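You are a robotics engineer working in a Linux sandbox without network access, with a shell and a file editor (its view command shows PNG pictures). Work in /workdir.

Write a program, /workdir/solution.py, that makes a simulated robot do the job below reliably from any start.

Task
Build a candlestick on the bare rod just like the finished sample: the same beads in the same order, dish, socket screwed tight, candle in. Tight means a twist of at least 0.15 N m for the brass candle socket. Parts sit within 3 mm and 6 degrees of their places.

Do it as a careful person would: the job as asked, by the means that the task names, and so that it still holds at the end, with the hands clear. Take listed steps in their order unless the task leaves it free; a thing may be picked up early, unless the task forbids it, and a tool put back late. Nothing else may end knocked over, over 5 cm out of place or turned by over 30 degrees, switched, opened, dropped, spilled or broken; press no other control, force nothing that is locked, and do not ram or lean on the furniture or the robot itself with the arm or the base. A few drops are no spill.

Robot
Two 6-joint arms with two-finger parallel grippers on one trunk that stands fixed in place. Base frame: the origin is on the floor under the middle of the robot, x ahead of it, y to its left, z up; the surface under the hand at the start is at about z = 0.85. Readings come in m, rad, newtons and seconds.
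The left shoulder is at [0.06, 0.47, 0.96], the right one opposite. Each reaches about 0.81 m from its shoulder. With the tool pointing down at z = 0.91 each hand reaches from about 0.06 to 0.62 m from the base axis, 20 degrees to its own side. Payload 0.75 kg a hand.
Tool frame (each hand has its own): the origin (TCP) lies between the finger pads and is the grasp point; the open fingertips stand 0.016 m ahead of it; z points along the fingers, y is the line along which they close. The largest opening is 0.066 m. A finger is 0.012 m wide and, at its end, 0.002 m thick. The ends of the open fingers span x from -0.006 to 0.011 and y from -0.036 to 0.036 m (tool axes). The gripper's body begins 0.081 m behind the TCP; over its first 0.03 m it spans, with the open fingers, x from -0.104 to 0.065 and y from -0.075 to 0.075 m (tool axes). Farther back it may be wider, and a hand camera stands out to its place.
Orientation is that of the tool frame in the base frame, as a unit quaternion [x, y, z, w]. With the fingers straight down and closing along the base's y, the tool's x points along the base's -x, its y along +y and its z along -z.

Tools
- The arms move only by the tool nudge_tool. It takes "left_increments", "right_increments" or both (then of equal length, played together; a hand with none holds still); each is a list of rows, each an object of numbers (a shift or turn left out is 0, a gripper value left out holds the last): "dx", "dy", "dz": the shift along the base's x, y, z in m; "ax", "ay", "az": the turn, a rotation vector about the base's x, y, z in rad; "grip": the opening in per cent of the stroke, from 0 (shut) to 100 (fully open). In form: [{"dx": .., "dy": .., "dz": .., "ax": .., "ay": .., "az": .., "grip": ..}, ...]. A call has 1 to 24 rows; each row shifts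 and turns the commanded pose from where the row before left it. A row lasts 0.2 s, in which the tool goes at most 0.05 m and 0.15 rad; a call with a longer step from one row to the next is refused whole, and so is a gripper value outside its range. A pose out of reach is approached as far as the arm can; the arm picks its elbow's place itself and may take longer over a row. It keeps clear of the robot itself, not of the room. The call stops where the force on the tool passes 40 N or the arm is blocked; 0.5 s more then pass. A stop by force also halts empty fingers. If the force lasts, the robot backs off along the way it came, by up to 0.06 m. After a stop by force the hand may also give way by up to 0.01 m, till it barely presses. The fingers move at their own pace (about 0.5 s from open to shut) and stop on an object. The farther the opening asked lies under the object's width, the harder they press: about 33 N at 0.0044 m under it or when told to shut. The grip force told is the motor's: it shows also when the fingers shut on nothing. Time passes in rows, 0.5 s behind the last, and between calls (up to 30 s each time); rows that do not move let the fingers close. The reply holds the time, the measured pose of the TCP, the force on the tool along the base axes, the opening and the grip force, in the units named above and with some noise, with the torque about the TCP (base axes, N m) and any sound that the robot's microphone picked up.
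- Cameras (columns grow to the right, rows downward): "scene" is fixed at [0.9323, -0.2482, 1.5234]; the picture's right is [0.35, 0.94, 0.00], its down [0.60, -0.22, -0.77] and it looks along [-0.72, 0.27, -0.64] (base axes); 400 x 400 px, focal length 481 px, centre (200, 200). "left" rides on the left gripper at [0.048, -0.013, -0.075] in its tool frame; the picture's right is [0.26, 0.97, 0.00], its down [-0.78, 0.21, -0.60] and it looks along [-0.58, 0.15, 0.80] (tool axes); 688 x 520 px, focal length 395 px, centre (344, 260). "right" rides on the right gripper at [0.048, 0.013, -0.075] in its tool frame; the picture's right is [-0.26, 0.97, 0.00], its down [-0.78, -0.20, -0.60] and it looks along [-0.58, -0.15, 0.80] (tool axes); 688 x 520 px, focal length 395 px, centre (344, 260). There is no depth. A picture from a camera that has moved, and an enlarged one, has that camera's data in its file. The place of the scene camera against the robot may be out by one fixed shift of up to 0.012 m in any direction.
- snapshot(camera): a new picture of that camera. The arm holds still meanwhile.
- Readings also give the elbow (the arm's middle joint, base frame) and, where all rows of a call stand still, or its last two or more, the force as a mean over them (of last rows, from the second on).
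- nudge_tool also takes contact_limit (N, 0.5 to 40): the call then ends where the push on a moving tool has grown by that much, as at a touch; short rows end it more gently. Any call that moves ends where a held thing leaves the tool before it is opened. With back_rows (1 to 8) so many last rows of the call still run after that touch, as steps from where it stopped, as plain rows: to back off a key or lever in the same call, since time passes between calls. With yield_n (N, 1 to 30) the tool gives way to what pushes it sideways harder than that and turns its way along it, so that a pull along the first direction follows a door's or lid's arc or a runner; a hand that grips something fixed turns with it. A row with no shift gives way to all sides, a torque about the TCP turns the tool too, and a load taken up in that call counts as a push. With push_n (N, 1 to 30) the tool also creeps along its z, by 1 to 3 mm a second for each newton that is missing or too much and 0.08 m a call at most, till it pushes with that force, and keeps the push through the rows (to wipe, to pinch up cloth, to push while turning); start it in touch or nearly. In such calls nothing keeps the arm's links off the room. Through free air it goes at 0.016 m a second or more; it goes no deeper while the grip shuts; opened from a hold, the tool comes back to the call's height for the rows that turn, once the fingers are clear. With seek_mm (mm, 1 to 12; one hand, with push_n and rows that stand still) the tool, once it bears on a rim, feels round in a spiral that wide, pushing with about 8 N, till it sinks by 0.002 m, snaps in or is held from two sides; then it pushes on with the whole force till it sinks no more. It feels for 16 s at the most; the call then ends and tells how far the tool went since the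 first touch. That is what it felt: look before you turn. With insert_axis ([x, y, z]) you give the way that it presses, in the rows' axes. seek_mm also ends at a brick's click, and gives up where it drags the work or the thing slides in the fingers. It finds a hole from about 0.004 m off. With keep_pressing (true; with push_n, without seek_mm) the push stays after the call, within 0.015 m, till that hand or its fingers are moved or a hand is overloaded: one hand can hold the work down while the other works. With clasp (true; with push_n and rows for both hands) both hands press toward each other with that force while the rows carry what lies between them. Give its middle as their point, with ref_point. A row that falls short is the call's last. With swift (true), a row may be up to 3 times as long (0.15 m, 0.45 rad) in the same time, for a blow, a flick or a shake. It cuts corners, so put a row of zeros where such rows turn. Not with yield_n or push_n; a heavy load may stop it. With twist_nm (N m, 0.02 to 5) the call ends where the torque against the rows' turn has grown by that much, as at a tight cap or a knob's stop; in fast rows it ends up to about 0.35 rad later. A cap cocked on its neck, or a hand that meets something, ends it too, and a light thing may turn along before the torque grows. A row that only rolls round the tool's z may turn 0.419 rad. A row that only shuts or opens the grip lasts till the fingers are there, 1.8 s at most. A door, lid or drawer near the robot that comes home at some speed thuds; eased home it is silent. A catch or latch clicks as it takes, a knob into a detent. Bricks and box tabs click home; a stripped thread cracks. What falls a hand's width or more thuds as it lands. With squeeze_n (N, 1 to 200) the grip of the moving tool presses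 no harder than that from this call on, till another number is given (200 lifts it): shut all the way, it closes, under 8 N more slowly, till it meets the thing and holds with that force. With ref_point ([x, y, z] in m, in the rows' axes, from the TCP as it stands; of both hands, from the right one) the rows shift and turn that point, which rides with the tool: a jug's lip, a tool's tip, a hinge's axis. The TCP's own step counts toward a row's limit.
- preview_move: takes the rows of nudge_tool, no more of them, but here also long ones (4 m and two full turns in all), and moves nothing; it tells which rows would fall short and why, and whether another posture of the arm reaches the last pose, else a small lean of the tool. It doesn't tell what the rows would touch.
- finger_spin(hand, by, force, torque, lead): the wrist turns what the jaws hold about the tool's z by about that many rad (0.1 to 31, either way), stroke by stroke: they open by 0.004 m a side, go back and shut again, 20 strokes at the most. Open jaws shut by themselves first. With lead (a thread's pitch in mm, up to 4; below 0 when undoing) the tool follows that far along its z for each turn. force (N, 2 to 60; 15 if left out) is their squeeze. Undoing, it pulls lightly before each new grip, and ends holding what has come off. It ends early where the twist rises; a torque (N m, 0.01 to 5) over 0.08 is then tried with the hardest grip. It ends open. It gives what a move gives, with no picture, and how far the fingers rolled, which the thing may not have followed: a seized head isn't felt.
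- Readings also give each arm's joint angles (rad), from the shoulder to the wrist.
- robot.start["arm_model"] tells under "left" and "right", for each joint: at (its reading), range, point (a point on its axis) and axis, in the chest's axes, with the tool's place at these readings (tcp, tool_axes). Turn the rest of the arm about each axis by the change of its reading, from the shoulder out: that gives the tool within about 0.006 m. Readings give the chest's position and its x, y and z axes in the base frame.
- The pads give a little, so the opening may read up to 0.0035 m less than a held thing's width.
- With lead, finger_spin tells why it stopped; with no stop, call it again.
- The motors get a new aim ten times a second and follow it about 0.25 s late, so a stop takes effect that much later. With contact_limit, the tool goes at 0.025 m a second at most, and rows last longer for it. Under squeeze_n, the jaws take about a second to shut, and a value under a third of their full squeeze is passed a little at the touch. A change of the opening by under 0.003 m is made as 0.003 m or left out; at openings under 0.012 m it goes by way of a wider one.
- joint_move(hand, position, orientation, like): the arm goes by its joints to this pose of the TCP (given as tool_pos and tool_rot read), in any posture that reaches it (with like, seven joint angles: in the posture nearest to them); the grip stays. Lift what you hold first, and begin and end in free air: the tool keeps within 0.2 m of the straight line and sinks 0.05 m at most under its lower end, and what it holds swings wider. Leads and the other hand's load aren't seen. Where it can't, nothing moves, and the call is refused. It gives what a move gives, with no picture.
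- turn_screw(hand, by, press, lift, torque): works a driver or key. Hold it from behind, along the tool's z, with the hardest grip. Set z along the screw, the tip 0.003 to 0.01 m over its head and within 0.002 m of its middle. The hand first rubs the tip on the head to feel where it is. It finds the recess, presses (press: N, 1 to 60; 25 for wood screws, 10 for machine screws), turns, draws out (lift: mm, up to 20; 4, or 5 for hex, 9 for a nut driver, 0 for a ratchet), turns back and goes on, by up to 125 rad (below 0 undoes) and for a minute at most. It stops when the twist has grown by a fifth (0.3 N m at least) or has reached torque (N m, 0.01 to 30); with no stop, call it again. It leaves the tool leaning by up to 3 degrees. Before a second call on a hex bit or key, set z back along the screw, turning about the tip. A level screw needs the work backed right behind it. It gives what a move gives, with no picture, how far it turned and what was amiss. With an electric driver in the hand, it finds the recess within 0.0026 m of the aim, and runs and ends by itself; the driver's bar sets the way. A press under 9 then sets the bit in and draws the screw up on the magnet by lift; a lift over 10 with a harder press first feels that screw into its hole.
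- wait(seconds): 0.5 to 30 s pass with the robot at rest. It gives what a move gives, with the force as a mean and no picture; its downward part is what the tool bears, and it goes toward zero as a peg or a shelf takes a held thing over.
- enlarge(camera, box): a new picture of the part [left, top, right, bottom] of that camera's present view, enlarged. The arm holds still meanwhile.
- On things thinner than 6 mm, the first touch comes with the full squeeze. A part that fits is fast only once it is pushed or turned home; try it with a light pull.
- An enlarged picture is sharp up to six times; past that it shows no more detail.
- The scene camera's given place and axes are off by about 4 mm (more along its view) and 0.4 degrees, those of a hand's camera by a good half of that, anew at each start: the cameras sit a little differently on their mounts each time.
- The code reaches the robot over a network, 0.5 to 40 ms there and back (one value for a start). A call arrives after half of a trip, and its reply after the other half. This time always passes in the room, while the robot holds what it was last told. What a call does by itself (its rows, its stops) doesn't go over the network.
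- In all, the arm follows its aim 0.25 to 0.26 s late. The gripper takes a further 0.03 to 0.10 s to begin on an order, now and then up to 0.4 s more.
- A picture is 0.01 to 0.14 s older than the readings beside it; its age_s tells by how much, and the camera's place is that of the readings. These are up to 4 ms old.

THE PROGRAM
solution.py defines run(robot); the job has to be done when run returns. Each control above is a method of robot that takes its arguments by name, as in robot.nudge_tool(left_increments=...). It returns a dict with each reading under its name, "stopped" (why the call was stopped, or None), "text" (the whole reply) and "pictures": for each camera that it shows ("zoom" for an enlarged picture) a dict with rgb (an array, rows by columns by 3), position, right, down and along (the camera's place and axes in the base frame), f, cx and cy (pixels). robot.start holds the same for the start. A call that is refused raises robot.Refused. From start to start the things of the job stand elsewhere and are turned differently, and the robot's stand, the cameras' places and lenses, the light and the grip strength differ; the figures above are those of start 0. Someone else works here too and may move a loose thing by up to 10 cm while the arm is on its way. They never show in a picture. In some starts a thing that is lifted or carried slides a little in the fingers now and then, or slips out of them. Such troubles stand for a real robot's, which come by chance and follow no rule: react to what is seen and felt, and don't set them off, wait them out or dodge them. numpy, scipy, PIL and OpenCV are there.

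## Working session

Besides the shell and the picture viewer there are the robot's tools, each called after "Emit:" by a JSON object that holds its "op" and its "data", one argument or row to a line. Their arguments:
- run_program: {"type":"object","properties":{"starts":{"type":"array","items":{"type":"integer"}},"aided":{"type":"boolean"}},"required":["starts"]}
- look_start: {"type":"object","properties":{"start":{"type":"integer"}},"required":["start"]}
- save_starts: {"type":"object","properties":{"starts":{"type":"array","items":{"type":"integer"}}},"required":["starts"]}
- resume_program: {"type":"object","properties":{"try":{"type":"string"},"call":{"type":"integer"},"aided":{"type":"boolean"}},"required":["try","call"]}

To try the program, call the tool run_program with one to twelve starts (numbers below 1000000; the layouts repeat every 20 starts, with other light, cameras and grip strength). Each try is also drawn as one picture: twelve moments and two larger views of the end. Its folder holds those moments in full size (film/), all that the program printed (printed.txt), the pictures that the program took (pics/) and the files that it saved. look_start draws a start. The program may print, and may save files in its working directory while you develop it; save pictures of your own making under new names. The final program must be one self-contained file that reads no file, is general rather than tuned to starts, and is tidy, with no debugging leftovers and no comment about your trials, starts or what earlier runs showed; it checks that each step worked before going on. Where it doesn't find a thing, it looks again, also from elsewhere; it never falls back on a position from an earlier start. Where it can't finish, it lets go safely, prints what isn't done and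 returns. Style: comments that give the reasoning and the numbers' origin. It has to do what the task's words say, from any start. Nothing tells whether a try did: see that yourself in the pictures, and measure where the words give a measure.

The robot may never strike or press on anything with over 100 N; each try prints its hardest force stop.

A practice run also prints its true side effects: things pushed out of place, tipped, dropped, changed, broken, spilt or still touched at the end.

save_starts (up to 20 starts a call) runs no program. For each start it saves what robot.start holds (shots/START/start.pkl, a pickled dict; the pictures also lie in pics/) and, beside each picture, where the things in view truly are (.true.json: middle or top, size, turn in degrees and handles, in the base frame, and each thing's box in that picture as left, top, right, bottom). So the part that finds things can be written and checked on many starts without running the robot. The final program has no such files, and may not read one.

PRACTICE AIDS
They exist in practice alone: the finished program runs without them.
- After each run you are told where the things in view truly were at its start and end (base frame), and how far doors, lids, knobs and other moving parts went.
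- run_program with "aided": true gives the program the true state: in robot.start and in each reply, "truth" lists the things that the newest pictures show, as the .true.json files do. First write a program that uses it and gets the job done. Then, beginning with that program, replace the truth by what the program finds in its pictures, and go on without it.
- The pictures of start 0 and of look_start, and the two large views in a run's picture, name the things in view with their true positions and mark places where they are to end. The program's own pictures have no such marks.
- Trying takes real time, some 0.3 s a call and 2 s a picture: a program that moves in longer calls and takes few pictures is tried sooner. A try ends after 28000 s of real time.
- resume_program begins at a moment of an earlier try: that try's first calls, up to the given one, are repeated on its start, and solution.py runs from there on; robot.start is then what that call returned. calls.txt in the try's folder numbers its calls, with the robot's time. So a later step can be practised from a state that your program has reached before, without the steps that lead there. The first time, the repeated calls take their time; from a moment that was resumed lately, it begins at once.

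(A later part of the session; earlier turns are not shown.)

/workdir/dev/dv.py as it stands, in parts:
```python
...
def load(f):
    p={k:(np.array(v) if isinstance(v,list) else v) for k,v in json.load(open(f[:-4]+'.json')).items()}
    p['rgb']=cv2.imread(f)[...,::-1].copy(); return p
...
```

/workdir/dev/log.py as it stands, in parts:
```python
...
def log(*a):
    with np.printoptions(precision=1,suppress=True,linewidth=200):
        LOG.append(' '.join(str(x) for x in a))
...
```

```bash
cd /workdir; ls runs/025_start4; cat runs/025_start4/printed.txt | head; grep -n -i "socket" runs/025_start4/log.txt | head -8; python3 - <<'E'
import pickle
L=pickle.load(open('runs/025_start4/log.pkl','rb'))
print(type(L), len(L))
x=L[-1] if isinstance(L,list) else L
print({k:(v if k!='truth' else None) for k,v in x.items()} if isinstance(x,dict) else x)
E
cat dev/rec.py dev/log.py
```

```text
calls.txt
film
film.png
log.pkl
log.txt
pics
printed.txt
solution.py
13:  find socket [ 398.6 -294.8  865. ] [  0.   0. 100.] merit 1.00
163:pick socket right yaw 1.22 tilt 0.60 [ 402.8 -297.1  865. ] (array([-0.3,  0. ,  0. ]), np.float64(0.8)) 2 miss 0.56
173:   socket depth 4.7 turned 1.4 [ 0.  -6.3 -0.6]
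182:  socket sup 0.98 seen 1.00 [ 0.6  0.3 -1.8] [ 316.7  -30.6 1037. ]
185:  socket sup 0.99 seen 1.00 [-0.5  0.2  0.9] [ 316.3  -30.3 1037.9]
187:  socket sup 0.98 seen 1.00 [-0.1 -0.2  0.1] [ 316.2  -30.5 1038. ]
190:  socket sup 0.99 seen 1.00 [-0.  -1.  -0.4] [ 316.1  -31.5 1037.6]
193:  socket sup 0.99 seen 1.00 [-0.  -0.3 -0.4] [ 316.1  -31.8 1037.2]
<class 'dict'> 2
{'log': [{'stopped': None, 'text': "clock: 3.9\nleft_tool_pos: [0.2096, 0.3587, 1.1413]\nleft_tool_rot: [0.197, 0.98, 0.003, 0.003]\nleft_ft_force: [2.7, -1.9, 2.5]\nleft_wrist_torque: [-0.13, -0.11, -0.02]\nleft_gripper_width: 0.0661\nleft_grasp_force: 0.1\nleft_joint angles: [0.648, -0.527, 0.0, 1.787, -0.009, 1.881, 0.25]\nleft_elbow: [-0.0189, 0.53, 1.249]\nright_tool_pos: [0.2786, -0.0817, 1.067]\nright_tool_rot: [0.001, 1.0, -0.004, -0.001]\nright_ft_force: [0.5, 1.2, 1.8]\nright_wrist_torque: [-0.03, 0.03, -0.01]\nright_gripper_width: 0.0661\nright_grasp_force: 0.2\nright_joint angles: [1.059, 0.318, 0.0, 1.119, -0.002, 1.714, 1.059]\nright_elbow: [0.1341, -0.339, 1.226]\nleft joints allow a turn about the tool's z of: [3.142, -2.793]\nchest position: [0.0001, 0.0001, 0.9601]\nchest axes: [[1.0, 0.0, 0.0], [0.0, 1.0, 0.0], [0.0, 0.0, 1.0]]", 'clock': 3.9, 'left_tool_pos': [0.2096, 0.3587, 1.1413], 'left_tool_rot': [0.197, 0.98, 0.003, 0.003], 'left_ft_force': [2.7, -1.9, 2.5], 'left_wrist_torque': [-0.13, -0.11, -0.02], 'left_gripper_width': 0.0661, 'left_grasp_force': 0.1, 'left_joint angles': [0.648, -0.527, 0.0, 1.787, -0.009, 1.881, 0.25], 'left_elbow': [-0.0189, 0.53, 1.249], 'right_tool_pos': [0.2786, -0.0817, 1.067], 'right_tool_rot': [0.001, 1.0, -0.004, -0.001], 'right_ft_force': [0.5, 1.2, 1.8], 'right_wrist_torque': [-0.03, 0.03, -0.01], 'right_gripper_width': 0.0661, 'right_grasp_force':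 0.2, 'right_joint angles': [1.059, 0.318, 0.0, 1.119, -0.002, 1.714, 1.059], 'right_elbow': [0.1341, -0.339, 1.226], "left joints allow a turn about the tool's z of": [3.142, -2.793], 'chest position': [0.0001, 0.0001, 0.9601], 'chest axes': [[1.0, 0.0, 0.0], [0.0, 1.0, 0.0], [0.0, 0.0, 1.0]], 'truth': [{'name': 'candlestick foot', 'centre': [0.32, -0.03, 0.939], 'size': [0.104, 0.104, 0.178], 'yaw': -97.0, 'tilt': 0, 'foot_top_z': [0.85, 1.028]}, {'name': 'teal cone bead', 'centre': [0.312, -0.348, 0.86], 'size': [0.05, 0.05, 0.02], 'yaw': -11.0, 'tilt': 0, 'foot_top_z': [0.85, 0.87]}, {'name': 'yellow ball bead', 'centre': [0.274, 0.245, 0.863], 'size': [0.031, 0.031, 0.026], 'yaw': 101.0, 'tilt': 0, 'foot_top_z': [0.85, 0.876]}, {'name': 'purple ring bead', 'centre': [0.471, -0.152, 0.857], 'size': [0.049, 0.049, 0.015], 'yaw': -83.0, 'tilt': 0, 'foot_top_z': [0.85, 0.865]}, {'name': 'pink drum bead', 'centre': [0.379, 0.116, 0.861], 'size': [0.034, 0.034, 0.021], 'yaw': 168.0, 'tilt': 0, 'foot_top_z': [0.85, 0.871]}, {'name': 'black disc bead', 'centre': [0.279, -0.136, 0.856], 'size': [0.047, 0.047, 0.012], 'yaw': -93.0, 'tilt': 0, 'foot_top_z': [0.85, 0.862]}, {'name': 'orange spindle bead', 'centre': [0.292, 0.091, 0.86], 'size': [0.044, 0.044, 0.02], 'yaw': -97.0, 'tilt': 0, 'foot_top_z': [0.85, 0.87]}, {'name': 'green ball bead', 'centre': [0.267, -0.213, 0.863], 'size': [0.031, 0.031, 0.026], 'yaw': -6.0, 'tilt': 0, 'foot_top_z': [0.85, 0.876]}, {'name': 'grey drip dish', 'centre': [0.446, 0.101, 0.854], 'size': [0.056, 0.056, 0.009], 'yaw': -4.0, 'tilt': 0, 'foot_top_z': [0.85, 0.859]}, {'name': 'cream candle', 'centre': [0.295, -0.274, 0.89], 'size': [0.021, 0.021, 0.08], 'yaw': -43.0, 'tilt': 0, 'foot_top_z': [0.85, 0.93]}, {'name': 'brass candle socket', 'centre':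 [0.405, -0.297, 0.865], 'size': [0.028, 0.028, 0.03], 'yaw': 151.0, 'tilt': 0, 'foot_top_z': [0.85, 0.88]}, {'name': 'blue ball bead', 'centre': [0.356, -0.13, 0.863], 'size': [0.031, 0.031, 0.026], 'yaw': -90.0, 'tilt': 0, 'foot_top_z': [0.85, 0.876]}, {'name': 'red ring bead', 'centre': [0.452, -0.02, 0.857], 'size': [0.049, 0.049, 0.015], 'yaw': -90.0, 'tilt': 0, 'foot_top_z': [0.85, 0.865]}, {'name': 'candle block', 'centre': [0.438, -0.22, 0.862], 'size': [0.05, 0.05, 0.024], 'yaw': -90.0, 'tilt': 0, 'foot_top_z': [0.85, 0.874]}, {'name': 'clean paper cup', 'centre': [0.55, -0.05, 0.892], 'size': [0.075, 0.073, 0.083], 'yaw': -80.0, 'tilt': 0, 'foot_top_z': [0.85, 0.933]}, {'name': 'finished sample candlestick', 'centre': [0.404, 0.215, 0.98], 'size': [0.104, 0.104, 0.26], 'yaw': -75.0, 'tilt': 0, 'foot_top_z': [0.85, 1.11]}], 'call': 'nudge_tool', 'args': {'left_increments': [{'dx': 0.0022200334646970132, 'dy': -0.002013381759696231, 'dz': 0.008244204892993157, 'ax': 0.0009158222828641493, 'ay': 0.011158338017299114, 'az': 0.001411608556547665}, {'dx': -9.432516544960468e-05, 'dy': 0.00011829473094385201, 'dz': 0.0071708399057555106, 'ax': -1.4947552870033567e-05, 'ay': -3.944033895420118e-05, 'az': -7.635013385785331e-05}, {'dx': -5.635451715990669e-05, 'dy': 7.092289659663131e-05, 'dz': 0.0041707661029957155, 'ax': -9.553093770205195e-06, 'ay': -2.5132451997777124e-05, 'az': -4.5419585650455994e-05}, {'dx': -0.004499193689368075, 'dy': 0.005337318728793811, 'dz': 0.011344627241343996, 'ax': -0.02142457471224385, 'ay': -0.01808262769439233, 'az': -0.0029494804066515353}, {'dx': -0.009297689026488198, 'dy': 0.019715703815422342, 'dz': -0.0023241957880599795, 'ax': 0.005980457579987078, 'ay': -0.0055074135354352865, 'az': -0.03752765269868107}, {'dx': -0.010169091608091485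, 'dy': 0.019007120887663598, 'dz': -0.0022411856064283864, 'ax': 0.002438770150595014, 'ay': -0.001146695599672521, 'az': -0.039834333393973465}, {'dx': -0.010180297820269801, 'dy': 0.019015545632139308, 'dz': -0.002168602194343894, 'ax': 0.0023814647173164, 'ay': -0.0010894166661117297, 'az': -0.03981589501355492}, {'dx': -0.01019038137515671, 'dy': 0.01902277057230181, 'dz': -0.002098226851776186, 'ax': 0.0023321987027287, 'ay': -0.0010330198125602114, 'az': -0.03980063781460089}, {'dx': -0.010200004484898328, 'dy': 0.019029038116005037, 'dz': -0.0020291628367312686, 'ax': 0.0022904122991832658, 'ay': -0.0009771857083920373, 'az': -0.039787630506705335}, {'dx': -0.011354401418399246, 'dy': 0.02014951993074926, 'dz': -0.00199687143907723, 'ax': 0.00772387534552438, 'ay': 0.004919290713345507, 'az': -0.03977456890849311}, {'dx': -0.010248815327557725, 'dy': 0.019008137272297942, 'dz': -0.0018918569957357967, 'ax': 0.0018477931902738018, 'ay': -0.0005017828315874608, 'az': -0.03977857940943045}, {'dx': -0.010263876830850088, 'dy': 0.01900473369466482, 'dz': -0.001824497927150004, 'ax': 0.001796397508727797, 'ay': -0.0004321168951157315, 'az': -0.03977113709304458}, {'dx': -0.010280853733950823, 'dy': 0.018997525884030586, 'dz': -0.0017572653308888242, 'ax': 0.0017495173882512351, 'ay': -0.00035944922065926296, 'az': -0.039765843438958406}, {'dx': -0.005662539037621622, 'dy': 0.01044366856461676, 'dz': -0.0009378280507303938, 'ax': 0.000944451697736347, 'ay': -0.00016519752872224408, 'az': -0.02186988676757809}, {'dx': -0.0032974235770787397, 'dy': 0.006074096128328377, 'dz': -0.000536267120512468, 'ax': 0.0005443074517136164, 'ay': -8.504324295904049e-05, 'az': -0.012724129707903726}, {'dx': -0.0013402038451118814, 'dy': 0.0024670534660900523, 'dz': -0.0002158846072064513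, 'ax': 0.0002201166537985419, 'ay': -3.2157217202160314e-05, 'az': -0.00516917616997351}]}, 'n': 1}, {'stopped': None, 'text': "clock: 8.6\nleft_tool_pos: [0.209, 0.3595, 1.1408]\nleft_tool_rot: [0.196, 0.981, 0.004, 0.001]\nleft_ft_force: [1.2, -3.6, 2.3]\nleft_wrist_torque: [-0.05, -0.08, 0.04]\nleft_gripper_width: 0.0661\nleft_grasp_force: 0.2\nleft_joint angles: [0.648, -0.529, 0.0, 1.791, -0.009, 1.881, 0.25]\nleft_elbow: [-0.0201, 0.5302, 1.2491]\nright_tool_pos: [0.2284, -0.3806, 1.1385]\nright_tool_rot: [-0.2, 0.98, -0.004, 0.0]\nright_ft_force: [2.3, 3.3, 2.7]\nright_wrist_torque: [-0.01, -0.05, -0.04]\nright_gripper_width: 0.0661\nright_grasp_force: 0.1\nright_joint angles: [0.496, -0.515, 0.0, 1.789, -0.009, 1.871, 0.093]\nright_elbow: [-0.0241, -0.5162, 1.25]\nright joints allow a turn about the tool's z of: [2.967, -3.142]\nchest position: [0.0001, 0.0001, 0.9601]\nchest axes: [[1.0, 0.0, 0.0], [0.0, 1.0, 0.0], [0.0, 0.0, 1.0]]", 'clock': 8.6, 'left_tool_pos': [0.209, 0.3595, 1.1408], 'left_tool_rot': [0.196, 0.981, 0.004, 0.001], 'left_ft_force': [1.2, -3.6, 2.3], 'left_wrist_torque': [-0.05, -0.08, 0.04], 'left_gripper_width': 0.0661, 'left_grasp_force': 0.2, 'left_joint angles': [0.648, -0.529, 0.0, 1.791, -0.009, 1.881, 0.25], 'left_elbow': [-0.0201, 0.5302, 1.2491], 'right_tool_pos': [0.2284, -0.3806, 1.1385], 'right_tool_rot': [-0.2, 0.98, -0.004, 0.0], 'right_ft_force': [2.3, 3.3, 2.7], 'right_wrist_torque': [-0.01, -0.05, -0.04], 'right_gripper_width': 0.0661, 'right_grasp_force': 0.1, 'right_joint angles': [0.496, -0.515, 0.0, 1.789, -0.009, 1.871, 0.093], 'right_elbow': [-0.0241, -0.5162, 1.25], "right joints allow a turn about the tool's z of": [2.967, -3.142], 'chest position': [0.0001, 0.0001, 0.9601], 'chest axes': [[1.0, 0.0, 0.0], [0.0, 1.0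, 0.0], [0.0, 0.0, 1.0]], 'truth': [{'name': 'candlestick foot', 'centre': [0.32, -0.03, 0.939], 'size': [0.104, 0.104, 0.178], 'yaw': -97.0, 'tilt': 0, 'foot_top_z': [0.85, 1.028]}, {'name': 'teal cone bead', 'centre': [0.312, -0.348, 0.86], 'size': [0.05, 0.05, 0.02], 'yaw': -11.0, 'tilt': 0, 'foot_top_z': [0.85, 0.87]}, {'name': 'yellow ball bead', 'centre': [0.274, 0.245, 0.863], 'size': [0.031, 0.031, 0.026], 'yaw': 101.0, 'tilt': 0, 'foot_top_z': [0.85, 0.876]}, {'name': 'purple ring bead', 'centre': [0.471, -0.152, 0.857], 'size': [0.049, 0.049, 0.015], 'yaw': -83.0, 'tilt': 0, 'foot_top_z': [0.85, 0.865]}, {'name': 'pink drum bead', 'centre': [0.379, 0.116, 0.861], 'size': [0.034, 0.034, 0.021], 'yaw': 168.0, 'tilt': 0, 'foot_top_z': [0.85, 0.871]}, {'name': 'black disc bead', 'centre': [0.279, -0.136, 0.856], 'size': [0.047, 0.047, 0.012], 'yaw': -93.0, 'tilt': 0, 'foot_top_z': [0.85, 0.862]}, {'name': 'orange spindle bead', 'centre': [0.292, 0.091, 0.86], 'size': [0.044, 0.044, 0.02], 'yaw': -97.0, 'tilt': 0, 'foot_top_z': [0.85, 0.87]}, {'name': 'green ball bead', 'centre': [0.267, -0.213, 0.863], 'size': [0.031, 0.031, 0.026], 'yaw': -6.0, 'tilt': 0, 'foot_top_z': [0.85, 0.876]}, {'name': 'grey drip dish', 'centre': [0.446, 0.101, 0.854], 'size': [0.056, 0.056, 0.009], 'yaw': -4.0, 'tilt': 0, 'foot_top_z': [0.85, 0.859]}, {'name': 'cream candle', 'centre': [0.295, -0.274, 0.89], 'size': [0.021, 0.021, 0.08], 'yaw': -43.0, 'tilt': 0, 'foot_top_z': [0.85, 0.93]}, {'name': 'brass candle socket', 'centre': [0.405, -0.297, 0.865], 'size': [0.028, 0.028, 0.03], 'yaw': 151.0, 'tilt': 0, 'foot_top_z': [0.85, 0.88]}, {'name': 'finished sample candlestick', 'centre': [0.404, 0.215, 0.98], 'size': [0.104, 0.104, 0.26], 'yaw': -75.0, 'tilt': 0, 'foot_top_z': [0.85, 1.11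]}, {'name': 'candle block', 'centre': [0.438, -0.22, 0.862], 'size': [0.05, 0.05, 0.024], 'yaw': -90.0, 'tilt': 0, 'foot_top_z': [0.85, 0.874]}, {'name': 'blue ball bead', 'centre': [0.356, -0.13, 0.863], 'size': [0.031, 0.031, 0.026], 'yaw': -90.0, 'tilt': 0, 'foot_top_z': [0.85, 0.876]}, {'name': 'scale tare button', 'centre': [0.544, -0.285, 0.869], 'handles': [[0.544, -0.285, 0.871]], 'moves': 'slides', 'axis': [0.0, 0.0, -1.0], 'now': -0.0, 'shut_open': [0.0, 0.002]}, {'name': 'clean paper cup', 'centre': [0.54, 0.235, 0.892], 'size': [0.075, 0.073, 0.083], 'yaw': -95.0, 'tilt': 0, 'foot_top_z': [0.85, 0.933]}], 'call': 'nudge_tool', 'args': {'right_increments': [{'dx': 0.0014881127426584206, 'dy': 0.0015851744337299911, 'dz': 0.014882508403723183, 'ax': -0.0007637494266831338, 'ay': 0.009405949407931023, 'az': -0.0017253683335774015}, {'dx': -0.00022777201045076634, 'dy': -0.0004158740006945938, 'dz': 0.020524470974004894, 'ax': 5.312741080372118e-05, 'ay': -7.4625651438065e-05, 'az': 0.00020750103982317326}, {'dx': -0.0002513882690454716, 'dy': -0.00046515322098659995, 'dz': 0.020507515463137782, 'ax': 8.043599186854941e-05, 'ay': -0.00011232936537936277, 'az': 0.00023288108930827385}, {'dx': -0.0001541430865849014, 'dy': -0.0002889153931608657, 'dz': 0.011269243487639358, 'ax': 6.121728500294406e-05, 'ay': -8.62109237207658e-05, 'az': 0.00014623564034182892}, {'dx': -9.788034047181204e-05, 'dy': -0.0001851658138295742, 'dz': 0.006552051330499964, 'ax': 4.393607269392516e-05, 'ay': -6.250378290164699e-05, 'az': 9.485949226560977e-05}, {'dx': -0.0032179024908612353, 'dy': -0.0056680500162358816, 'dz': 0.014354020216100993, 'ax': 0.0243503927096473, 'ay': -0.013911178041706829, 'az': 0.0030086462714132714}, {'dx': -0.003742887239460424, 'dy': -0.02248299471122825,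 'dz': -0.0023912260926215456, 'ax': -0.0022705821023830284, 'ay': -0.0010908797183869943, 'az': 0.030684000451710068}, {'dx': -0.003748711487255252, 'dy': -0.022503841835536276, 'dz': -0.0022546932729186064, 'ax': -0.0022259832698698144, 'ay': -0.001115329089289669, 'az': 0.030757326584170477}, {'dx': -0.003753091550616483, 'dy': -0.022514216379537377, 'dz': -0.002152024090425808, 'ax': -0.002209189596309776, 'ay': -0.00111165413411004, 'az': 0.03079642935605466}, {'dx': -0.003756885446060343, 'dy': -0.022520236096485763, 'dz': -0.002061011009501179, 'ax': -0.002205105712829642, 'ay': -0.0011007909897336853, 'az': 0.030823571905832424}, {'dx': -0.003760342355049462, 'dy': -0.022523550150899907, 'dz': -0.0019753788376430936, 'ax': -0.002210229058029907, 'ay': -0.0010887435010288788, 'az': 0.030845007133617427}, {'dx': -0.003763541676061133, 'dy': -0.022524743274513592, 'dz': -0.001892502582359512, 'ax': -0.0022240543257723826, 'ay': -0.0010782244909723715, 'az': 0.0308632988878455}, {'dx': -0.003766468716042748, 'dy': -0.022523989501733788, 'dz': -0.0018110199904715074, 'ax': -0.0022474939266722616, 'ay': -0.001070792572404975, 'az': 0.03087970794182596}, {'dx': -0.004005712660655525, 'dy': -0.024479022077641327, 'dz': -0.0017714638519576997, 'ax': -0.012040561554516476, 'ay': 0.00030369525394720754, 'az': 0.029189492430645437}, {'dx': -0.0038674076101797294, 'dy': -0.022501959348895595, 'dz': -0.0016472049911657738, 'ax': -0.0022157506547728855, 'ay': -0.0002831729902073598, 'az': 0.03091584286391795}, {'dx': -0.0038829815725641426, 'dy': -0.022485612209568018, 'dz': -0.001565877046717512, 'ax': -0.002222836508575112, 'ay': -0.00021696467229963485, 'az': 0.030909725826623807}, {'dx': -0.003898521254604187, 'dy': -0.022463154190457746, 'dz': -0.0014835794581338213, 'ax':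 -0.002234859627809437, 'ay': -0.00014562900456299515, 'az': 0.030906713770228845}, {'dx': -0.003912605690254367, 'dy': -0.022433219771219925, 'dz': -0.0013998016435472493, 'ax': -0.0022517334219491363, 'ay': -6.665256540095069e-05, 'az': 0.030907130478975444}, {< truncated 4591925 characters >6, -0.13, 0.863], 'size': [0.031, 0.031, 0.026], 'yaw': -90.0, 'tilt': 0, 'foot_top_z': [0.85, 0.876]}, {'name': 'scale tare button', 'centre': [0.544, -0.285, 0.869], 'handles': [[0.544, -0.285, 0.871]], 'moves': 'slides', 'axis': [0.0, 0.0, -1.0], 'now': -0.0, 'shut_open': [0.0, 0.002]}, {'name': 'clean paper cup', 'centre': [0.54, 0.235, 0.892], 'size': [0.075, 0.073, 0.083], 'yaw': -95.0, 'tilt': 0, 'foot_top_z': [0.85, 0.933]}], 'call': 'nudge_tool', 'args': {'right_increments': [{'dx': -0.0037762914717430762, 'dy': -0.023882105777470145, 'dz': 0.0023170587930441133, 'ax': -0.04416202902106171, 'ay': 0.03356092945806507, 'az': -0.05315841429603852}, {'dx': -0.0049027412049513774, 'dy': -0.02163801061229137, 'dz': 0.003324769555511642, 'ax': -0.03806538718287993, 'ay': 0.028074790371314242, 'az': -0.04829845372937225}, {'dx': -0.00491061453948477, 'dy': -0.021625206095521016, 'dz': 0.003392440334004876, 'ax': -0.03674494980735494, 'ay': 0.029757135022594222, 'az': -0.04832209094805798}, {'dx': -0.004923095049166215, 'dy': -0.02160960240543658, 'dz': 0.0034582514421821475, 'ax': -0.035334405820309216, 'ay': 0.031376920184049195, 'az': -0.048341234511837736}, {'dx': -0.004939205308890693, 'dy': -0.02159094656749136, 'dz': 0.003522251415005284, 'ax': -0.03383907906310397, 'ay': 0.032929669986456425, 'az': -0.048356793785912885}, {'dx': -0.005868062004552754, 'dy': -0.020830201561827216, 'dz': 0.003528673468011334, 'ax': -0.028674141149216088, 'ay': 0.03912622803575796, 'az': -0.04742533238760362},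 {'dx': -0.004962332970368244, 'dy': -0.021501370376597162, 'dz': 0.003650556573341124, 'ax': -0.030719960173649613, 'ay': 0.035817785387504665, 'az': -0.04793815919107297}, {'dx': -0.004971069089284463, 'dy': -0.02147148899584017, 'dz': 0.003714694346658387, 'ax': -0.030203067867305245, 'ay': 0.03608004917580541, 'az': -0.04217152670020278}, {'dx': -0.00497826823426295, 'dy': -0.021438292699686057, 'dz': 0.003777852921990066, 'ax': -0.02716633811523148, 'ay': 0.03831455015860593, 'az': -0.0479710598379586}, {'dx': -0.003491367697442127, 'dy': -0.020121994043091174, 'dz': 0.009000374720560922, 'ax': -0.014584841668059562, 'ay': 0.027536453461726104, 'az': -0.047933124206992424}, {'dx': -0.004972517666152976, 'dy': -0.02152205357479059, 'dz': 0.0037277298003035586, 'ax': -0.02361738069029806, 'ay': 0.04023960453876411, 'az': -0.04789867053403308}, {'dx': -0.004970848591867694, 'dy': -0.02149148678249857, 'dz': 0.0037891465741943797, 'ax': -0.02178741261297616, 'ay': 0.04108305914455109, 'az': -0.047942117394190305}, {'dx': -0.002731900482942917, 'dy': -0.011806975011351528, 'dz': 0.0021109002842500946, 'ax': -0.011193931413508587, 'ay': 0.02292413923332939, 'az': -0.026393530618671935}, {'dx': -0.001588463223794273, 'dy': -0.006865180352546463, 'dz': 0.0012371720111394868, 'ax': -0.006253486627392385, 'ay': 0.01343935293710834, 'az': -0.01536503426563502}, {'dx': -0.0006450661638831012, 'dy': -0.002788080891759248, 'dz': 0.000504527857667636, 'ax': -0.002485771804504105, 'ay': 0.005480501434035386, 'az': -0.006243991172188475}]}, 'n': 1024}], 'start': {'stopped': None, 'text': 'clock: 0.0\nleft_tool_pos: [0.3132, 0.166, 1.1238]\nleft_tool_rot: [0.001, 1.0, 0.004, -0.004]\nleft_ft_force: [0.5, 0.4, 0.0]\nleft_wrist_torque: [0.0, -0.02, 0.0]\nleft_gripper_width: 0.0661\nleft_grasp_force: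 0.0\nleft_joint angles: [0.876, 0.166, 0.0, 1.143, 0.002, 1.845, 0.873]\nleft_elbow: [0.1292, 0.387, 1.246]\nright_tool_pos: [0.2784, -0.082, 1.0677]\nright_tool_rot: [0.001, 1.0, -0.005, -0.001]\nright_ft_force: [-0.6, 0.3, 0.1]\nright_wrist_torque: [0.0, 0.01, -0.01]\nright_gripper_width: 0.0661\nright_grasp_force: 0.1\nright_joint angles: [1.059, 0.318, 0.0, 1.115, -0.002, 1.719, 1.059]\nright_elbow: [0.1341, -0.339, 1.226]\nchest position: [0.0001, 0.0001, 0.9601]\nchest axes: [[1.0, -0.0002, 0.0], [0.0002, 1.0, 0.0], [0.0, 0.0, 1.0]]', 'clock': 0.0, 'left_tool_pos': [0.3132, 0.166, 1.1238], 'left_tool_rot': [0.001, 1.0, 0.004, -0.004], 'left_ft_force': [0.5, 0.4, 0.0], 'left_wrist_torque': [0.0, -0.02, 0.0], 'left_gripper_width': 0.0661, 'left_grasp_force': 0.0, 'left_joint angles': [0.876, 0.166, 0.0, 1.143, 0.002, 1.845, 0.873], 'left_elbow': [0.1292, 0.387, 1.246], 'right_tool_pos': [0.2784, -0.082, 1.0677], 'right_tool_rot': [0.001, 1.0, -0.005, -0.001], 'right_ft_force': [-0.6, 0.3, 0.1], 'right_wrist_torque': [0.0, 0.01, -0.01], 'right_gripper_width': 0.0661, 'right_grasp_force': 0.1, 'right_joint angles': [1.059, 0.318, 0.0, 1.115, -0.002, 1.719, 1.059], 'right_elbow': [0.1341, -0.339, 1.226], 'chest position': [0.0001, 0.0001, 0.9601], 'chest axes': [[1.0, -0.0002, 0.0], [0.0002, 1.0, 0.0], [0.0, 0.0, 1.0]], 'truth': [{'name': 'candlestick foot', 'centre': [0.32, -0.03, 0.939], 'size': [0.104, 0.104, 0.178], 'yaw': -97.0, 'tilt': 0, 'foot_top_z': [0.85, 1.028]}, {'name': 'teal cone bead', 'centre': [0.312, -0.348, 0.86], 'size': [0.05, 0.05, 0.02], 'yaw': -11.0, 'tilt': 0, 'foot_top_z': [0.85, 0.87]}, {'name': 'yellow ball bead', 'centre': [0.274, 0.245, 0.863], 'size': [0.031, 0.031, 0.026], 'yaw': 101.0, 'tilt': 0, 'foot_top_z': [0.85, 0.876]}, {'name': 'purple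 ring bead', 'centre': [0.471, -0.152, 0.857], 'size': [0.049, 0.049, 0.015], 'yaw': -83.0, 'tilt': 0, 'foot_top_z': [0.85, 0.865]}, {'name': 'pink drum bead', 'centre': [0.379, 0.116, 0.861], 'size': [0.034, 0.034, 0.021], 'yaw': 168.0, 'tilt': 0, 'foot_top_z': [0.85, 0.871]}, {'name': 'black disc bead', 'centre': [0.279, -0.136, 0.856], 'size': [0.047, 0.047, 0.012], 'yaw': -93.0, 'tilt': 0, 'foot_top_z': [0.85, 0.862]}, {'name': 'orange spindle bead', 'centre': [0.292, 0.091, 0.86], 'size': [0.044, 0.044, 0.02], 'yaw': -97.0, 'tilt': 0, 'foot_top_z': [0.85, 0.87]}, {'name': 'green ball bead', 'centre': [0.267, -0.213, 0.863], 'size': [0.031, 0.031, 0.026], 'yaw': -6.0, 'tilt': 0, 'foot_top_z': [0.85, 0.876]}, {'name': 'grey drip dish', 'centre': [0.446, 0.101, 0.854], 'size': [0.056, 0.056, 0.009], 'yaw': -4.0, 'tilt': 0, 'foot_top_z': [0.85, 0.859]}, {'name': 'cream candle', 'centre': [0.295, -0.274, 0.89], 'size': [0.021, 0.021, 0.08], 'yaw': -43.0, 'tilt': 0, 'foot_top_z': [0.85, 0.93]}, {'name': 'brass candle socket', 'centre': [0.405, -0.297, 0.865], 'size': [0.028, 0.028, 0.03], 'yaw': 151.0, 'tilt': 0, 'foot_top_z': [0.85, 0.88]}, {'name': 'blue ball bead', 'centre': [0.356, -0.13, 0.863], 'size': [0.031, 0.031, 0.026], 'yaw': -90.0, 'tilt': 0, 'foot_top_z': [0.85, 0.876]}, {'name': 'finished sample candlestick', 'centre': [0.404, 0.215, 0.98], 'size': [0.104, 0.104, 0.26], 'yaw': -75.0, 'tilt': 0, 'foot_top_z': [0.85, 1.11]}, {'name': 'red ring bead', 'centre': [0.452, -0.02, 0.857], 'size': [0.049, 0.049, 0.015], 'yaw': -90.0, 'tilt': 0, 'foot_top_z': [0.85, 0.865]}, {'name': 'candle block', 'centre': [0.438, -0.22, 0.862], 'size': [0.05, 0.05, 0.024], 'yaw': -90.0, 'tilt': 0, 'foot_top_z': [0.85, 0.874]}, {'name': 'clean paper cup', 'centre': [0.55, -0.05, 0.892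], 'size': [0.075, 0.073, 0.083], 'yaw': -80.0, 'tilt': 0, 'foot_top_z': [0.85, 0.933]}], 'pictures': {'scene': {'position': array([ 0.9625, -0.4217,  1.4849]), 'right': array([0.4778, 0.8785, 0.    ]), 'down': array([ 0.502 , -0.273 , -0.8207]), 'along': array([-0.721 ,  0.3921, -0.5714]), 'f': 490.5, 'cx': 200.0, 'cy': 200.0, 'age_s': 0.089, 'rgb': array([[[141, 136, 127],
        [133, 130, 118],
        [134, 130, 119],
        ...,
        [ 99, 100,  98],
        [ 90,  90,  86],
        [ 93,  93,  89]],

       [[135, 131, 121],
        [135, 131, 120],
        [134, 129, 119],
        ...,
        [ 93,  94,  93],
        [ 93,  93,  89],
        [ 95,  96,  91]],

       [[136, 131, 121],
        [136, 130, 121],
        [136, 130, 121],
        ...,
        [ 88,  88,  87],
        [ 97,  98,  94],
        [ 98,  98,  95]],

       ...,

       [[250, 251, 251],
        [248, 249, 250],
        [247, 248, 249],
        ...,
        [199, 176, 144],
        [198, 176, 143],
        [198, 176, 142]],

       [[249, 251, 251],
        [248, 249, 250],
        [248, 249, 249],
        ...,
        [201, 180, 147],
        [199, 179, 145],
        [200, 180, 146]],

       [[248, 249, 250],
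        [248, 249, 249],
        [248, 249, 249],
        ...,
        [188, 168, 135],
        [194, 174, 141],
        [196, 176, 143]]], shape=(400, 400, 3), dtype=uint8)}, 'right': {'position': array([ 0.2316, -0.0687,  1.1426]), 'right': array([ 0.257 ,  0.9663, -0.0118]), 'down': array([ 0.7772, -0.1994,  0.5968]), 'along': array([ 0.5743, -0.1626, -0.8024]), 'f': 394.6, 'cx': 344.0, 'cy': 260.0, 'age_s': 0.053, 'rgb': array([[[109,  93,  73],
        [117, 101,  79],
        [119, 100,  80],
        ...,
        [240, 230, 229],
        [243, 232, 230],
        [243, 230, 227]],

       [[110,  94,  74],
        [117, 100,  79],
        [118, 103,  81],
        ...,
        [240, 230, 229],
        [241, 229, 229],
        [240, 228, 226]],

       [[113,  95,  75],
        [116,  99,  79],
        [117, 101,  81],
        ...,
        [244, 233, 232],
        [245, 233, 232],
        [243, 234, 233]],

       ...,

       [[201, 159, 130],
        [200, 156, 126],
        [202, 153, 127],
        ...,
        [ 49,  47,  45],
        [ 48,  46,  44],
        [ 47,  43,  41]],

       [[204, 156, 130],
        [208, 155, 131],
        [211, 150, 131],
        ...,
        [ 48,  47,  43],
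        [ 48,  46,  43],
        [ 49,  46,  43]],

       [[209, 153, 133],
        [217, 156, 137],
        [217, 148, 134],
        ...,
        [ 48,  45,  42],
        [ 49,  44,  42],
        [ 51,  48,  42]]], shape=(520, 688, 3), dtype=uint8)}, 'left': {'position': array([0.266 , 0.1535, 1.199 ]), 'right': array([-0.2539,  0.9672,  0.0087]), 'down': array([0.7818, 0.1999, 0.5907]), 'along': array([ 0.5695,  0.1567, -0.8069]), 'f': 394.6, 'cx': 344.0, 'cy': 260.0, 'age_s': 0.033, 'rgb': array([[[ 88,  88,  89],
        [ 86,  86,  88],
        [ 86,  86,  87],
        ...,
        [ 59,  56,  49],
        [ 61,  56,  49],
        [ 64,  59,  52]],

       [[ 87,  88,  89],
        [ 84,  85,  85],
        [ 84,  84,  86],
        ...,
        [ 62,  57,  50],
        [ 65,  59,  52],
        [ 66,  59,  53]],

       [[ 84,  86,  86],
        [ 83,  84,  84],
        [ 83,  84,  85],
        ...,
        [ 62,  57,  50],
        [ 64,  58,  50],
        [ 63,  57,  50]],

       ...,

       [[ 12,  11,   9],
        [ 12,  11,   9],
        [ 13,  12,  10],
        ...,
        [123, 118, 110],
        [121, 115, 108],
        [119, 113, 106]],

       [[ 12,  12,   8],
        [ 10,  10,   7],
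        [ 12,  12,   9],
        ...,
        [123, 119, 110],
        [121, 116, 107],
        [121, 115, 106]],

       [[ 13,  13,  10],
        [ 12,  12,   9],
        [ 14,  13,  11],
        ...,
        [122, 118, 109],
        [123, 118, 109],
        [122, 117, 108]]], shape=(520, 688, 3), dtype=uint8)}}, 'arm_model': {'left': {'at': [0.87598, 0.16598, 0.0, 1.14337, 0.00209, 1.84446, 0.87336], 'range': [[-3.05433, 3.05433], [-1.81514, 1.22173], [0.0, 0.0], [0.03491, 3.10669], [-3.05433, 3.05433], [-1.8326, 2.19911], [-3.05433, 3.05433]], 'point': [[0.06, 0.47, -0.048], [0.06, 0.47, 0.0], [0.06, 0.47, 0.0], [0.1294, 0.3868, 0.286], [0.2531, 0.2384, 0.3377], [0.3149, 0.1642, 0.3636], [0.3139, 0.165, 0.2588]], 'axis': [[0.0, 0.0, -1.0], [0.7681, 0.6403, 0.0], [0.0, 0.0, 0.0], [0.7681, 0.6403, 0.0], [-0.6186, 0.742, -0.2584], [0.7685, 0.6399, -0.0021], [0.0095, -0.0081, 0.9999]], 'slides': [False, False, False, False, False, False, False], 'tcp': [0.3131, 0.1658, 0.1638], 'tool_axes': [[-1.0, 0.0023, 0.0087], [0.0024, 1.0, 0.0081], [-0.0087, 0.0081, -0.9999]]}, 'right': {'at': [1.05907, 0.318, 0.0, 1.11527, -0.00227, 1.71863, 1.05907], 'range': [[-3.05433, 3.05433], [-1.81514, 1.22173], [0.0, 0.0], [0.03491, 3.10669], [-3.05433, 3.05433], [-1.8326, 2.19911], [-3.05433, 3.05433]], 'point': [[0.06, -0.47, -0.0481], [0.06, -0.47, 0.0], [0.06, -0.47, 0.0], [0.1336, -0.3389, 0.2663], [0.2306, -0.1662, 0.2938], [0.2791, -0.0798, 0.3075], [0.2788, -0.0809, 0.2028]], 'axis': [[0.0, 0.0, 1.0], [-0.8719, 0.4897, 0.0], [0.0, 0.0, 0.0], [-0.8719, 0.4897, 0.0], [0.485, 0.8637, 0.1372], [-0.8718, 0.4899, -0.0023], [-0.003, -0.0101, -0.9999]], 'slides': [False, False, False, False, False, False, False], 'tcp': [0.2786, -0.0818, 0.1078], 'tool_axes': [[-1.0, 0.0011, 0.0022], [0.0011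, 0.9999, -0.0101], [-0.0022, -0.0101, -0.9999]]}}}}


# ---- development only: records every call
import pickle as _pk
class Rec:
    def __init__(s,r):
        s._r=r; s.start=r.start; s.Refused=r.Refused; s.log=[]; s.truth={}; s.n=0; s._t(r.start); s.clock=0
    def _t(s,r):
        K={'teal':'teal','yellow':'yellow','green':'green','blue':'blue ball','purple':'purple','red':'red ring','pink':'pink','black':'black disc','orange':'orange','dish':'drip dish','socket':'socket','candle':'cream candle','foot':'candlestick foot','sample':'sample','block':'candle block'}
        for t in r.get('truth') or []:
            for k,n in K.items():
                if n in t['name'] and 'centre' in t: s.truth[k]=t
            if 'cup' in t['name']: s.truth['cup%d'%round(t['centre'][1]*20)]=t
    def __getattr__(s,name):
        f=getattr(s._r,name)
        def g(**k):
            r=f(**k); s._t(r); s.n+=1; s.clock=r.get('clock',s.clock)
            d={a:b for a,b in r.items() if a!='pictures'}; d.update(call=name,args=k,n=s.n)
            if r.get('pictures'): d['pics']={c:{a:b for a,b in p.items() if a!='rgb'} for c,p in r['pictures'].items()}
            s.log.append(d); return r
        return g
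    def save(s,**k): _pk.dump(dict(log=s.log,start=s.start,**k),open('log.pkl','wb'))
def _register():
    import sys,types
    m=types.ModuleType('sol'); m.__dict__.update(globals()); sys.modules['sol']=m
    for v in list(globals().values()):
        if isinstance(v,type) and v.__module__==__name__: v.__module__='sol'
def checkpoint(job,name):
    _register()
    class P(_pk.Pickler):
        def persistent_id(s,o): return 'robot' if isinstance(o,Rec) else None
    with open('ckpt_%s.pkl'%name,'wb') as f: P(f).dump((job,job.robot.n,job.robot.truth))
    log('CHECKPOINT',name,'call',job.robot.n)
def restore(robot,path):
    _register()
    class U(_pk.Unpickler):
        def persistent_load(s,o): return robot
    job,robot.n,t=U(open(path,'rb')).load(); robot.truth={**t,**robot.truth}
    return job


# ---- development only
LOG=[]
def log(*a):
    with np.printoptions(precision=1,suppress=True,linewidth=200):
        LOG.append(' '.join(str(x) for x in a))
MISS={}
def log_misses(camera,own,miss):
    MISS[getattr(camera,'name','scene')]=np.linalg.norm(miss,axis=1)
def _st(self,n,a,centre,tilt):
    T=self.robot.truth; s,f=T.get('socket'),T.get('foot')
    e=a.p-at_socket(centre,a.pose()[3],tilt)[:3]
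    log(n,e*1e3,'Fz %.0f T %.2f w %.1f'%(a.force[2],a.twist,a.width*1e3),*(() if s is None else (s['centre'],f['yaw'],f['tilt'],(s['yaw']-f['yaw'])%360)))
Job.st=_st
```

```bash
cd /workdir; grep -h "^screw" runs/02[2-5]*/log.txt | sort | uniq -c; cat > dev/ang.py <<'E'
import pickle,sys,glob,numpy as np
for d in sorted(sum([glob.glob('/workdir/runs/%s_*'%a) for a in sys.argv[1:]],[])):
    try: L=pickle.load(open(d+'/log.pkl','rb'))['log']
    except Exception as e: print(d,e); continue
    s=f=None; tot=0; last=None; f0=None; fy=0; g=0; lf=None; far=0; tilt=0
    for r in L:
        for t in r.get('truth') or []:
            if 'socket' in t['name']: s=t
            if 'candlestick foot' in t['name']: f=t
        if s and f and np.hypot(*(np.array(s['centre'])-f['centre'])[:2])<.006 and s['centre'][2]<1.0405:
            a=s['yaw']-f['yaw']
            if last is not None: tot+=(last-a+90)%360-90; fy+=(f['yaw']-lf+180)%360-180
            else: f0=np.array(f['centre'])
            last=a; lf=f['yaw']; far=max(far,np.hypot(*(f['centre']-f0)[:2])); tilt=max(tilt,f['tilt'])
            g=max(g,r['left_grasp_force'],r['right_grasp_force'])
    print(d.split('/')[-1],'turned',tot,'foot moved %.0f mm'%(far*1e3),'turned',fy,'tilt',tilt,'grip',g)
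E
python3 dev/ang.py 022 023 024 025; grep -n "socket" src/p1_parts.py
```

```text
     10 screw left tilt 0.00 1.4 -1.4
      1 screw left tilt 0.30 1.4 -1.4
      1 screw left tilt 0.45 1.2 -1.2
      3 screw left tilt 0.60 1.3 -1.3
      4 screw right tilt 0.00 1.4 -1.4
      1 screw right tilt 0.15 1.4 -1.4
      2 screw right tilt 0.30 1.2 -1.2
      3 screw right tilt 0.30 1.3 -1.3
      2 screw right tilt 0.30 1.4 -1.4
      3 screw right tilt 0.45 1.0 -1.0
      2 screw right tilt 0.45 1.1 -1.1
      1 screw right tilt 0.45 1.2 -1.2
      1 screw right tilt 0.45 1.3 -1.3
      1 screw right tilt 0.60 1.3 -1.3
71:    "socket": Shape([(8.5, 0), (13.55, 6.2), (13.75, 30)],
95:    "socket": ((30, 50), (0.55, 1), (0.12, 2)),Traceback (most recent call last):
  File "/workdir/dev/ang.py", line 15, in <module>
    g=max(g,r['left_grasp_force'],r['right_grasp_force'])
            ~^^^^^^^^^^^^^^^^^^^^
KeyError: 'left_grasp_force'
```

```bash
cd /workdir; sed -i "s/r\['left_grasp_force'\],r\['right_grasp_force'\]/r.get('left_grasp_force',0),r.get('right_grasp_force',0)/" dev/ang.py; python3 dev/ang.py 022 023 024 025; sed -n 60,100p src/p1_parts.py; head -c 600 runs/025_start4/calls.txt; tail -3 runs/025_start4/calls.txt | cut -c1-300
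```

```text
022_start1 turned 2245.0 foot moved 13 mm turned 410.0 tilt 2 grip 24.7
022_start11 turned 2247.0 foot moved 9 mm turned -5.0 tilt 1 grip 31.6
022_start14 turned 0 foot moved 0 mm turned 0 tilt 0 grip 0
022_start19 turned 2220.0 foot moved 20 mm turned -36.0 tilt 2 grip 33.9
022_start2 turned 2185.0 foot moved 40 mm turned -45.0 tilt 1 grip 31.9
022_start3 turned 2342.0 foot moved 37 mm turned 172.0 tilt 4 grip 33.7
022_start6 turned 2161.0 foot moved 32 mm turned -96.0 tilt 4 grip 33.6
022_start7 turned 2183.0 foot moved 94 mm turned -172.0 tilt 4 grip 29.7
023_start1 turned 2210.0 foot moved 13 mm turned -29.0 tilt 1 grip 24.8
023_start12 turned 2204.0 foot moved 23 mm turned -47.0 tilt 1 grip 28.8
023_start14 turned 2205.0 foot moved 4 mm turned -21.0 tilt 0 grip 33.9
023_start15 turned 2215.0 foot moved 8 mm turned 31.0 tilt 2 grip 29.0
023_start16 turned 2209.0 foot moved 38 mm turned -78.0 tilt 1 grip 33.8
023_start18 turned 2201.0 foot moved 51 mm turned -73.0 tilt 1 grip 21.7
023_start4 turned 2214.0 foot moved 27 mm turned -209.0 tilt 4 grip 22.0
023_start9 turned 2207.0 foot moved 17 mm turned -23.0 tilt 1 grip 33.9
024_start1 turned 2204.0 foot moved 5 mm turned -6.0 tilt 0 grip 24.7
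024_start18 turned 2196.0 foot moved 30 mm turned -35.0 tilt 2 grip 21.8
024_start3 turned 2211.0 foot moved 16 mm turned -17.0 tilt 2 grip 33.7
024_start4 turned 2198.0 foot moved 4 mm turned 0.0 tilt 1 grip 21.8
024_start6 turned 2204.0 foot moved 4 mm turned 1.0 tilt 0 grip 33.7
024_start9 turned 2206.0 foot moved 3 mm turned 1.0 tilt 1 grip 33.8
025_start18 turned 2191.0 foot moved 49 mm turned -94.0 tilt 1 grip 21.9
025_start4 turned 2207.0 foot moved 25 mm turned -212.0 tilt 1 grip 21.8
025_start6 turned 2214.0 foot moved 17 mm turned -26.0 tilt 2 grip 33.8
025_start9 turned 2189.0 foot moved 32 mm turned -273.0 tilt 1 grip 33.7

BALL = bead(rounded(15.5, 26, 14.7, 60.4))
RING = bead(rounded(24.45, 15, 6.9, 85))
SHAPES = {
    "teal": bead([(24.2, 0), (24.95, 0.7), (24.95, 8.9), (12.9, 20)], grip=4.5),
    "yellow": BALL, "green": BALL, "blue": BALL,
    "purple": RING, "red": RING,
    "pink": bead([(15.9, 0), (16.9, 1), (16.9, 20), (15.9, 21)]),
    "black": bead([(22.3, 0), (23.4, 1.1), (23.4, 10.9), (22.3, 12)]),
    "orange": bead([(11.9, 0), (22, 5.9), (22, 14.1), (11.9, 20)]),
    "dish": Shape([(27.4, 0), (27.85, 0.5), (27.85, 8.2)], [(3.5, 3, 1, False), (24.3, 8.2, 1, False)]),
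    "socket": Shape([(8.5, 0), (13.55, 6.2), (13.75, 30)],
                    [(10.9, 28.8, 1, True), (13.75, 30, 0, False), (13.55, 6.2, 0, False)], grip=18),
    "candle": Shape([(8.2, 0), (10.45, 2.3), (10.45, 68), (7.8, 76.3), (2.5, 80)], grip=40),
    "foot": Shape([(51.5, 0), (51.9, 2), (51.9, 14.9), (50.5, 17), (30, 22), (10, 24)]),
    "cup": Shape([(26, 0), (38.5, 83)]),
    "block": Shape([(30, 0), (30, 24)]),
}
BEADS = ("teal", "green", "blue", "purple", "red", "pink", "orange", "yellow", "black")
GREY = ("black", "foot")

# Colour of each kind once the table is balanced to white: ranges of hue (degrees),
# saturation and brightness, as they appear in sun and shade.
COLOURS = {
    "teal": ((160, 190), (0.22, 1), (0.12, 2)),
    "yellow": ((37, 56), (0.42, 1), (0.45, 2)),
    "green": ((90, 135), (0.2, 1), (0.12, 2)),
    "blue": ((212, 238), (0.28, 1), (0.15, 2)),
    "purple": ((248, 285), (0.18, 1), (0.15, 2)),
    "red": ((-6, 8), (0.35, 1), (0.25, 2)),
    "pink": ((-38, -11), (0.18, 1), (0.3, 2)),
    "orange": ((10, 23.5), (0.45, 1), (0.45, 2)),
    "black": (None, (0, 0.14), (0.1, 0.52)),
    "dish": ((185, 250), (0.04, 0.2), (0.2, 0.9)),
    "foot": (None, (0, 0.28), (0.2, 0.85)),
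    "socket": ((30, 50), (0.55, 1), (0.12, 2)),
    "rod": ((30, 52), (0.45, 1), (0.15, 2)),
    "candle": ((33, 62), (0.09, 0.33), (0.45, 2)),
    "cup": ((22, 34), (0.3, 0.8), (0.15, 0.95)),
    "block": ((28, 38), (0.33, 0.55), (0.35, 1.0)),
}
1 3.9 s nudge_tool
2 8.6 s nudge_tool
3 8.7 s snapshot
4 8.9 s enlarge
5 8.9 s snapshot
6 9.4 s enlarge
7 9.4 s snapshot
8 9.8 s enlarge
9 9.9 s enlarge
10 9.9 s enlarge
11 10.0 s enlarge
12 10.1 s enlarge
13 10.1 s enlarge
14 10.2 s enlarge
15 10.3 s enlarge
16 10.4 s enlarge
17 10.6 s enlarge
18 10.6 s enlarge
19 10.8 s enlarge
20 10.9 s enlarge
21 10.9 s enlarge
22 13.6 s nudge_tool
23 14.6 s wait
24 14.6 s snapshot
25 17.7 s nudge_tool
26 18.7 s wait
27 18.7 s snapshot
28 22.3 s nudge_tool
29 23.3 s wait
30 23.3 s snapshot
31 28.8 s nudge_tool
32 29.8 s wait
33 29.8 s snapshot
34 34.4 s nu1022 1245.1 s wait
1023 1245.2 s snapshot
1024 1248.8 s nudge_tool
```

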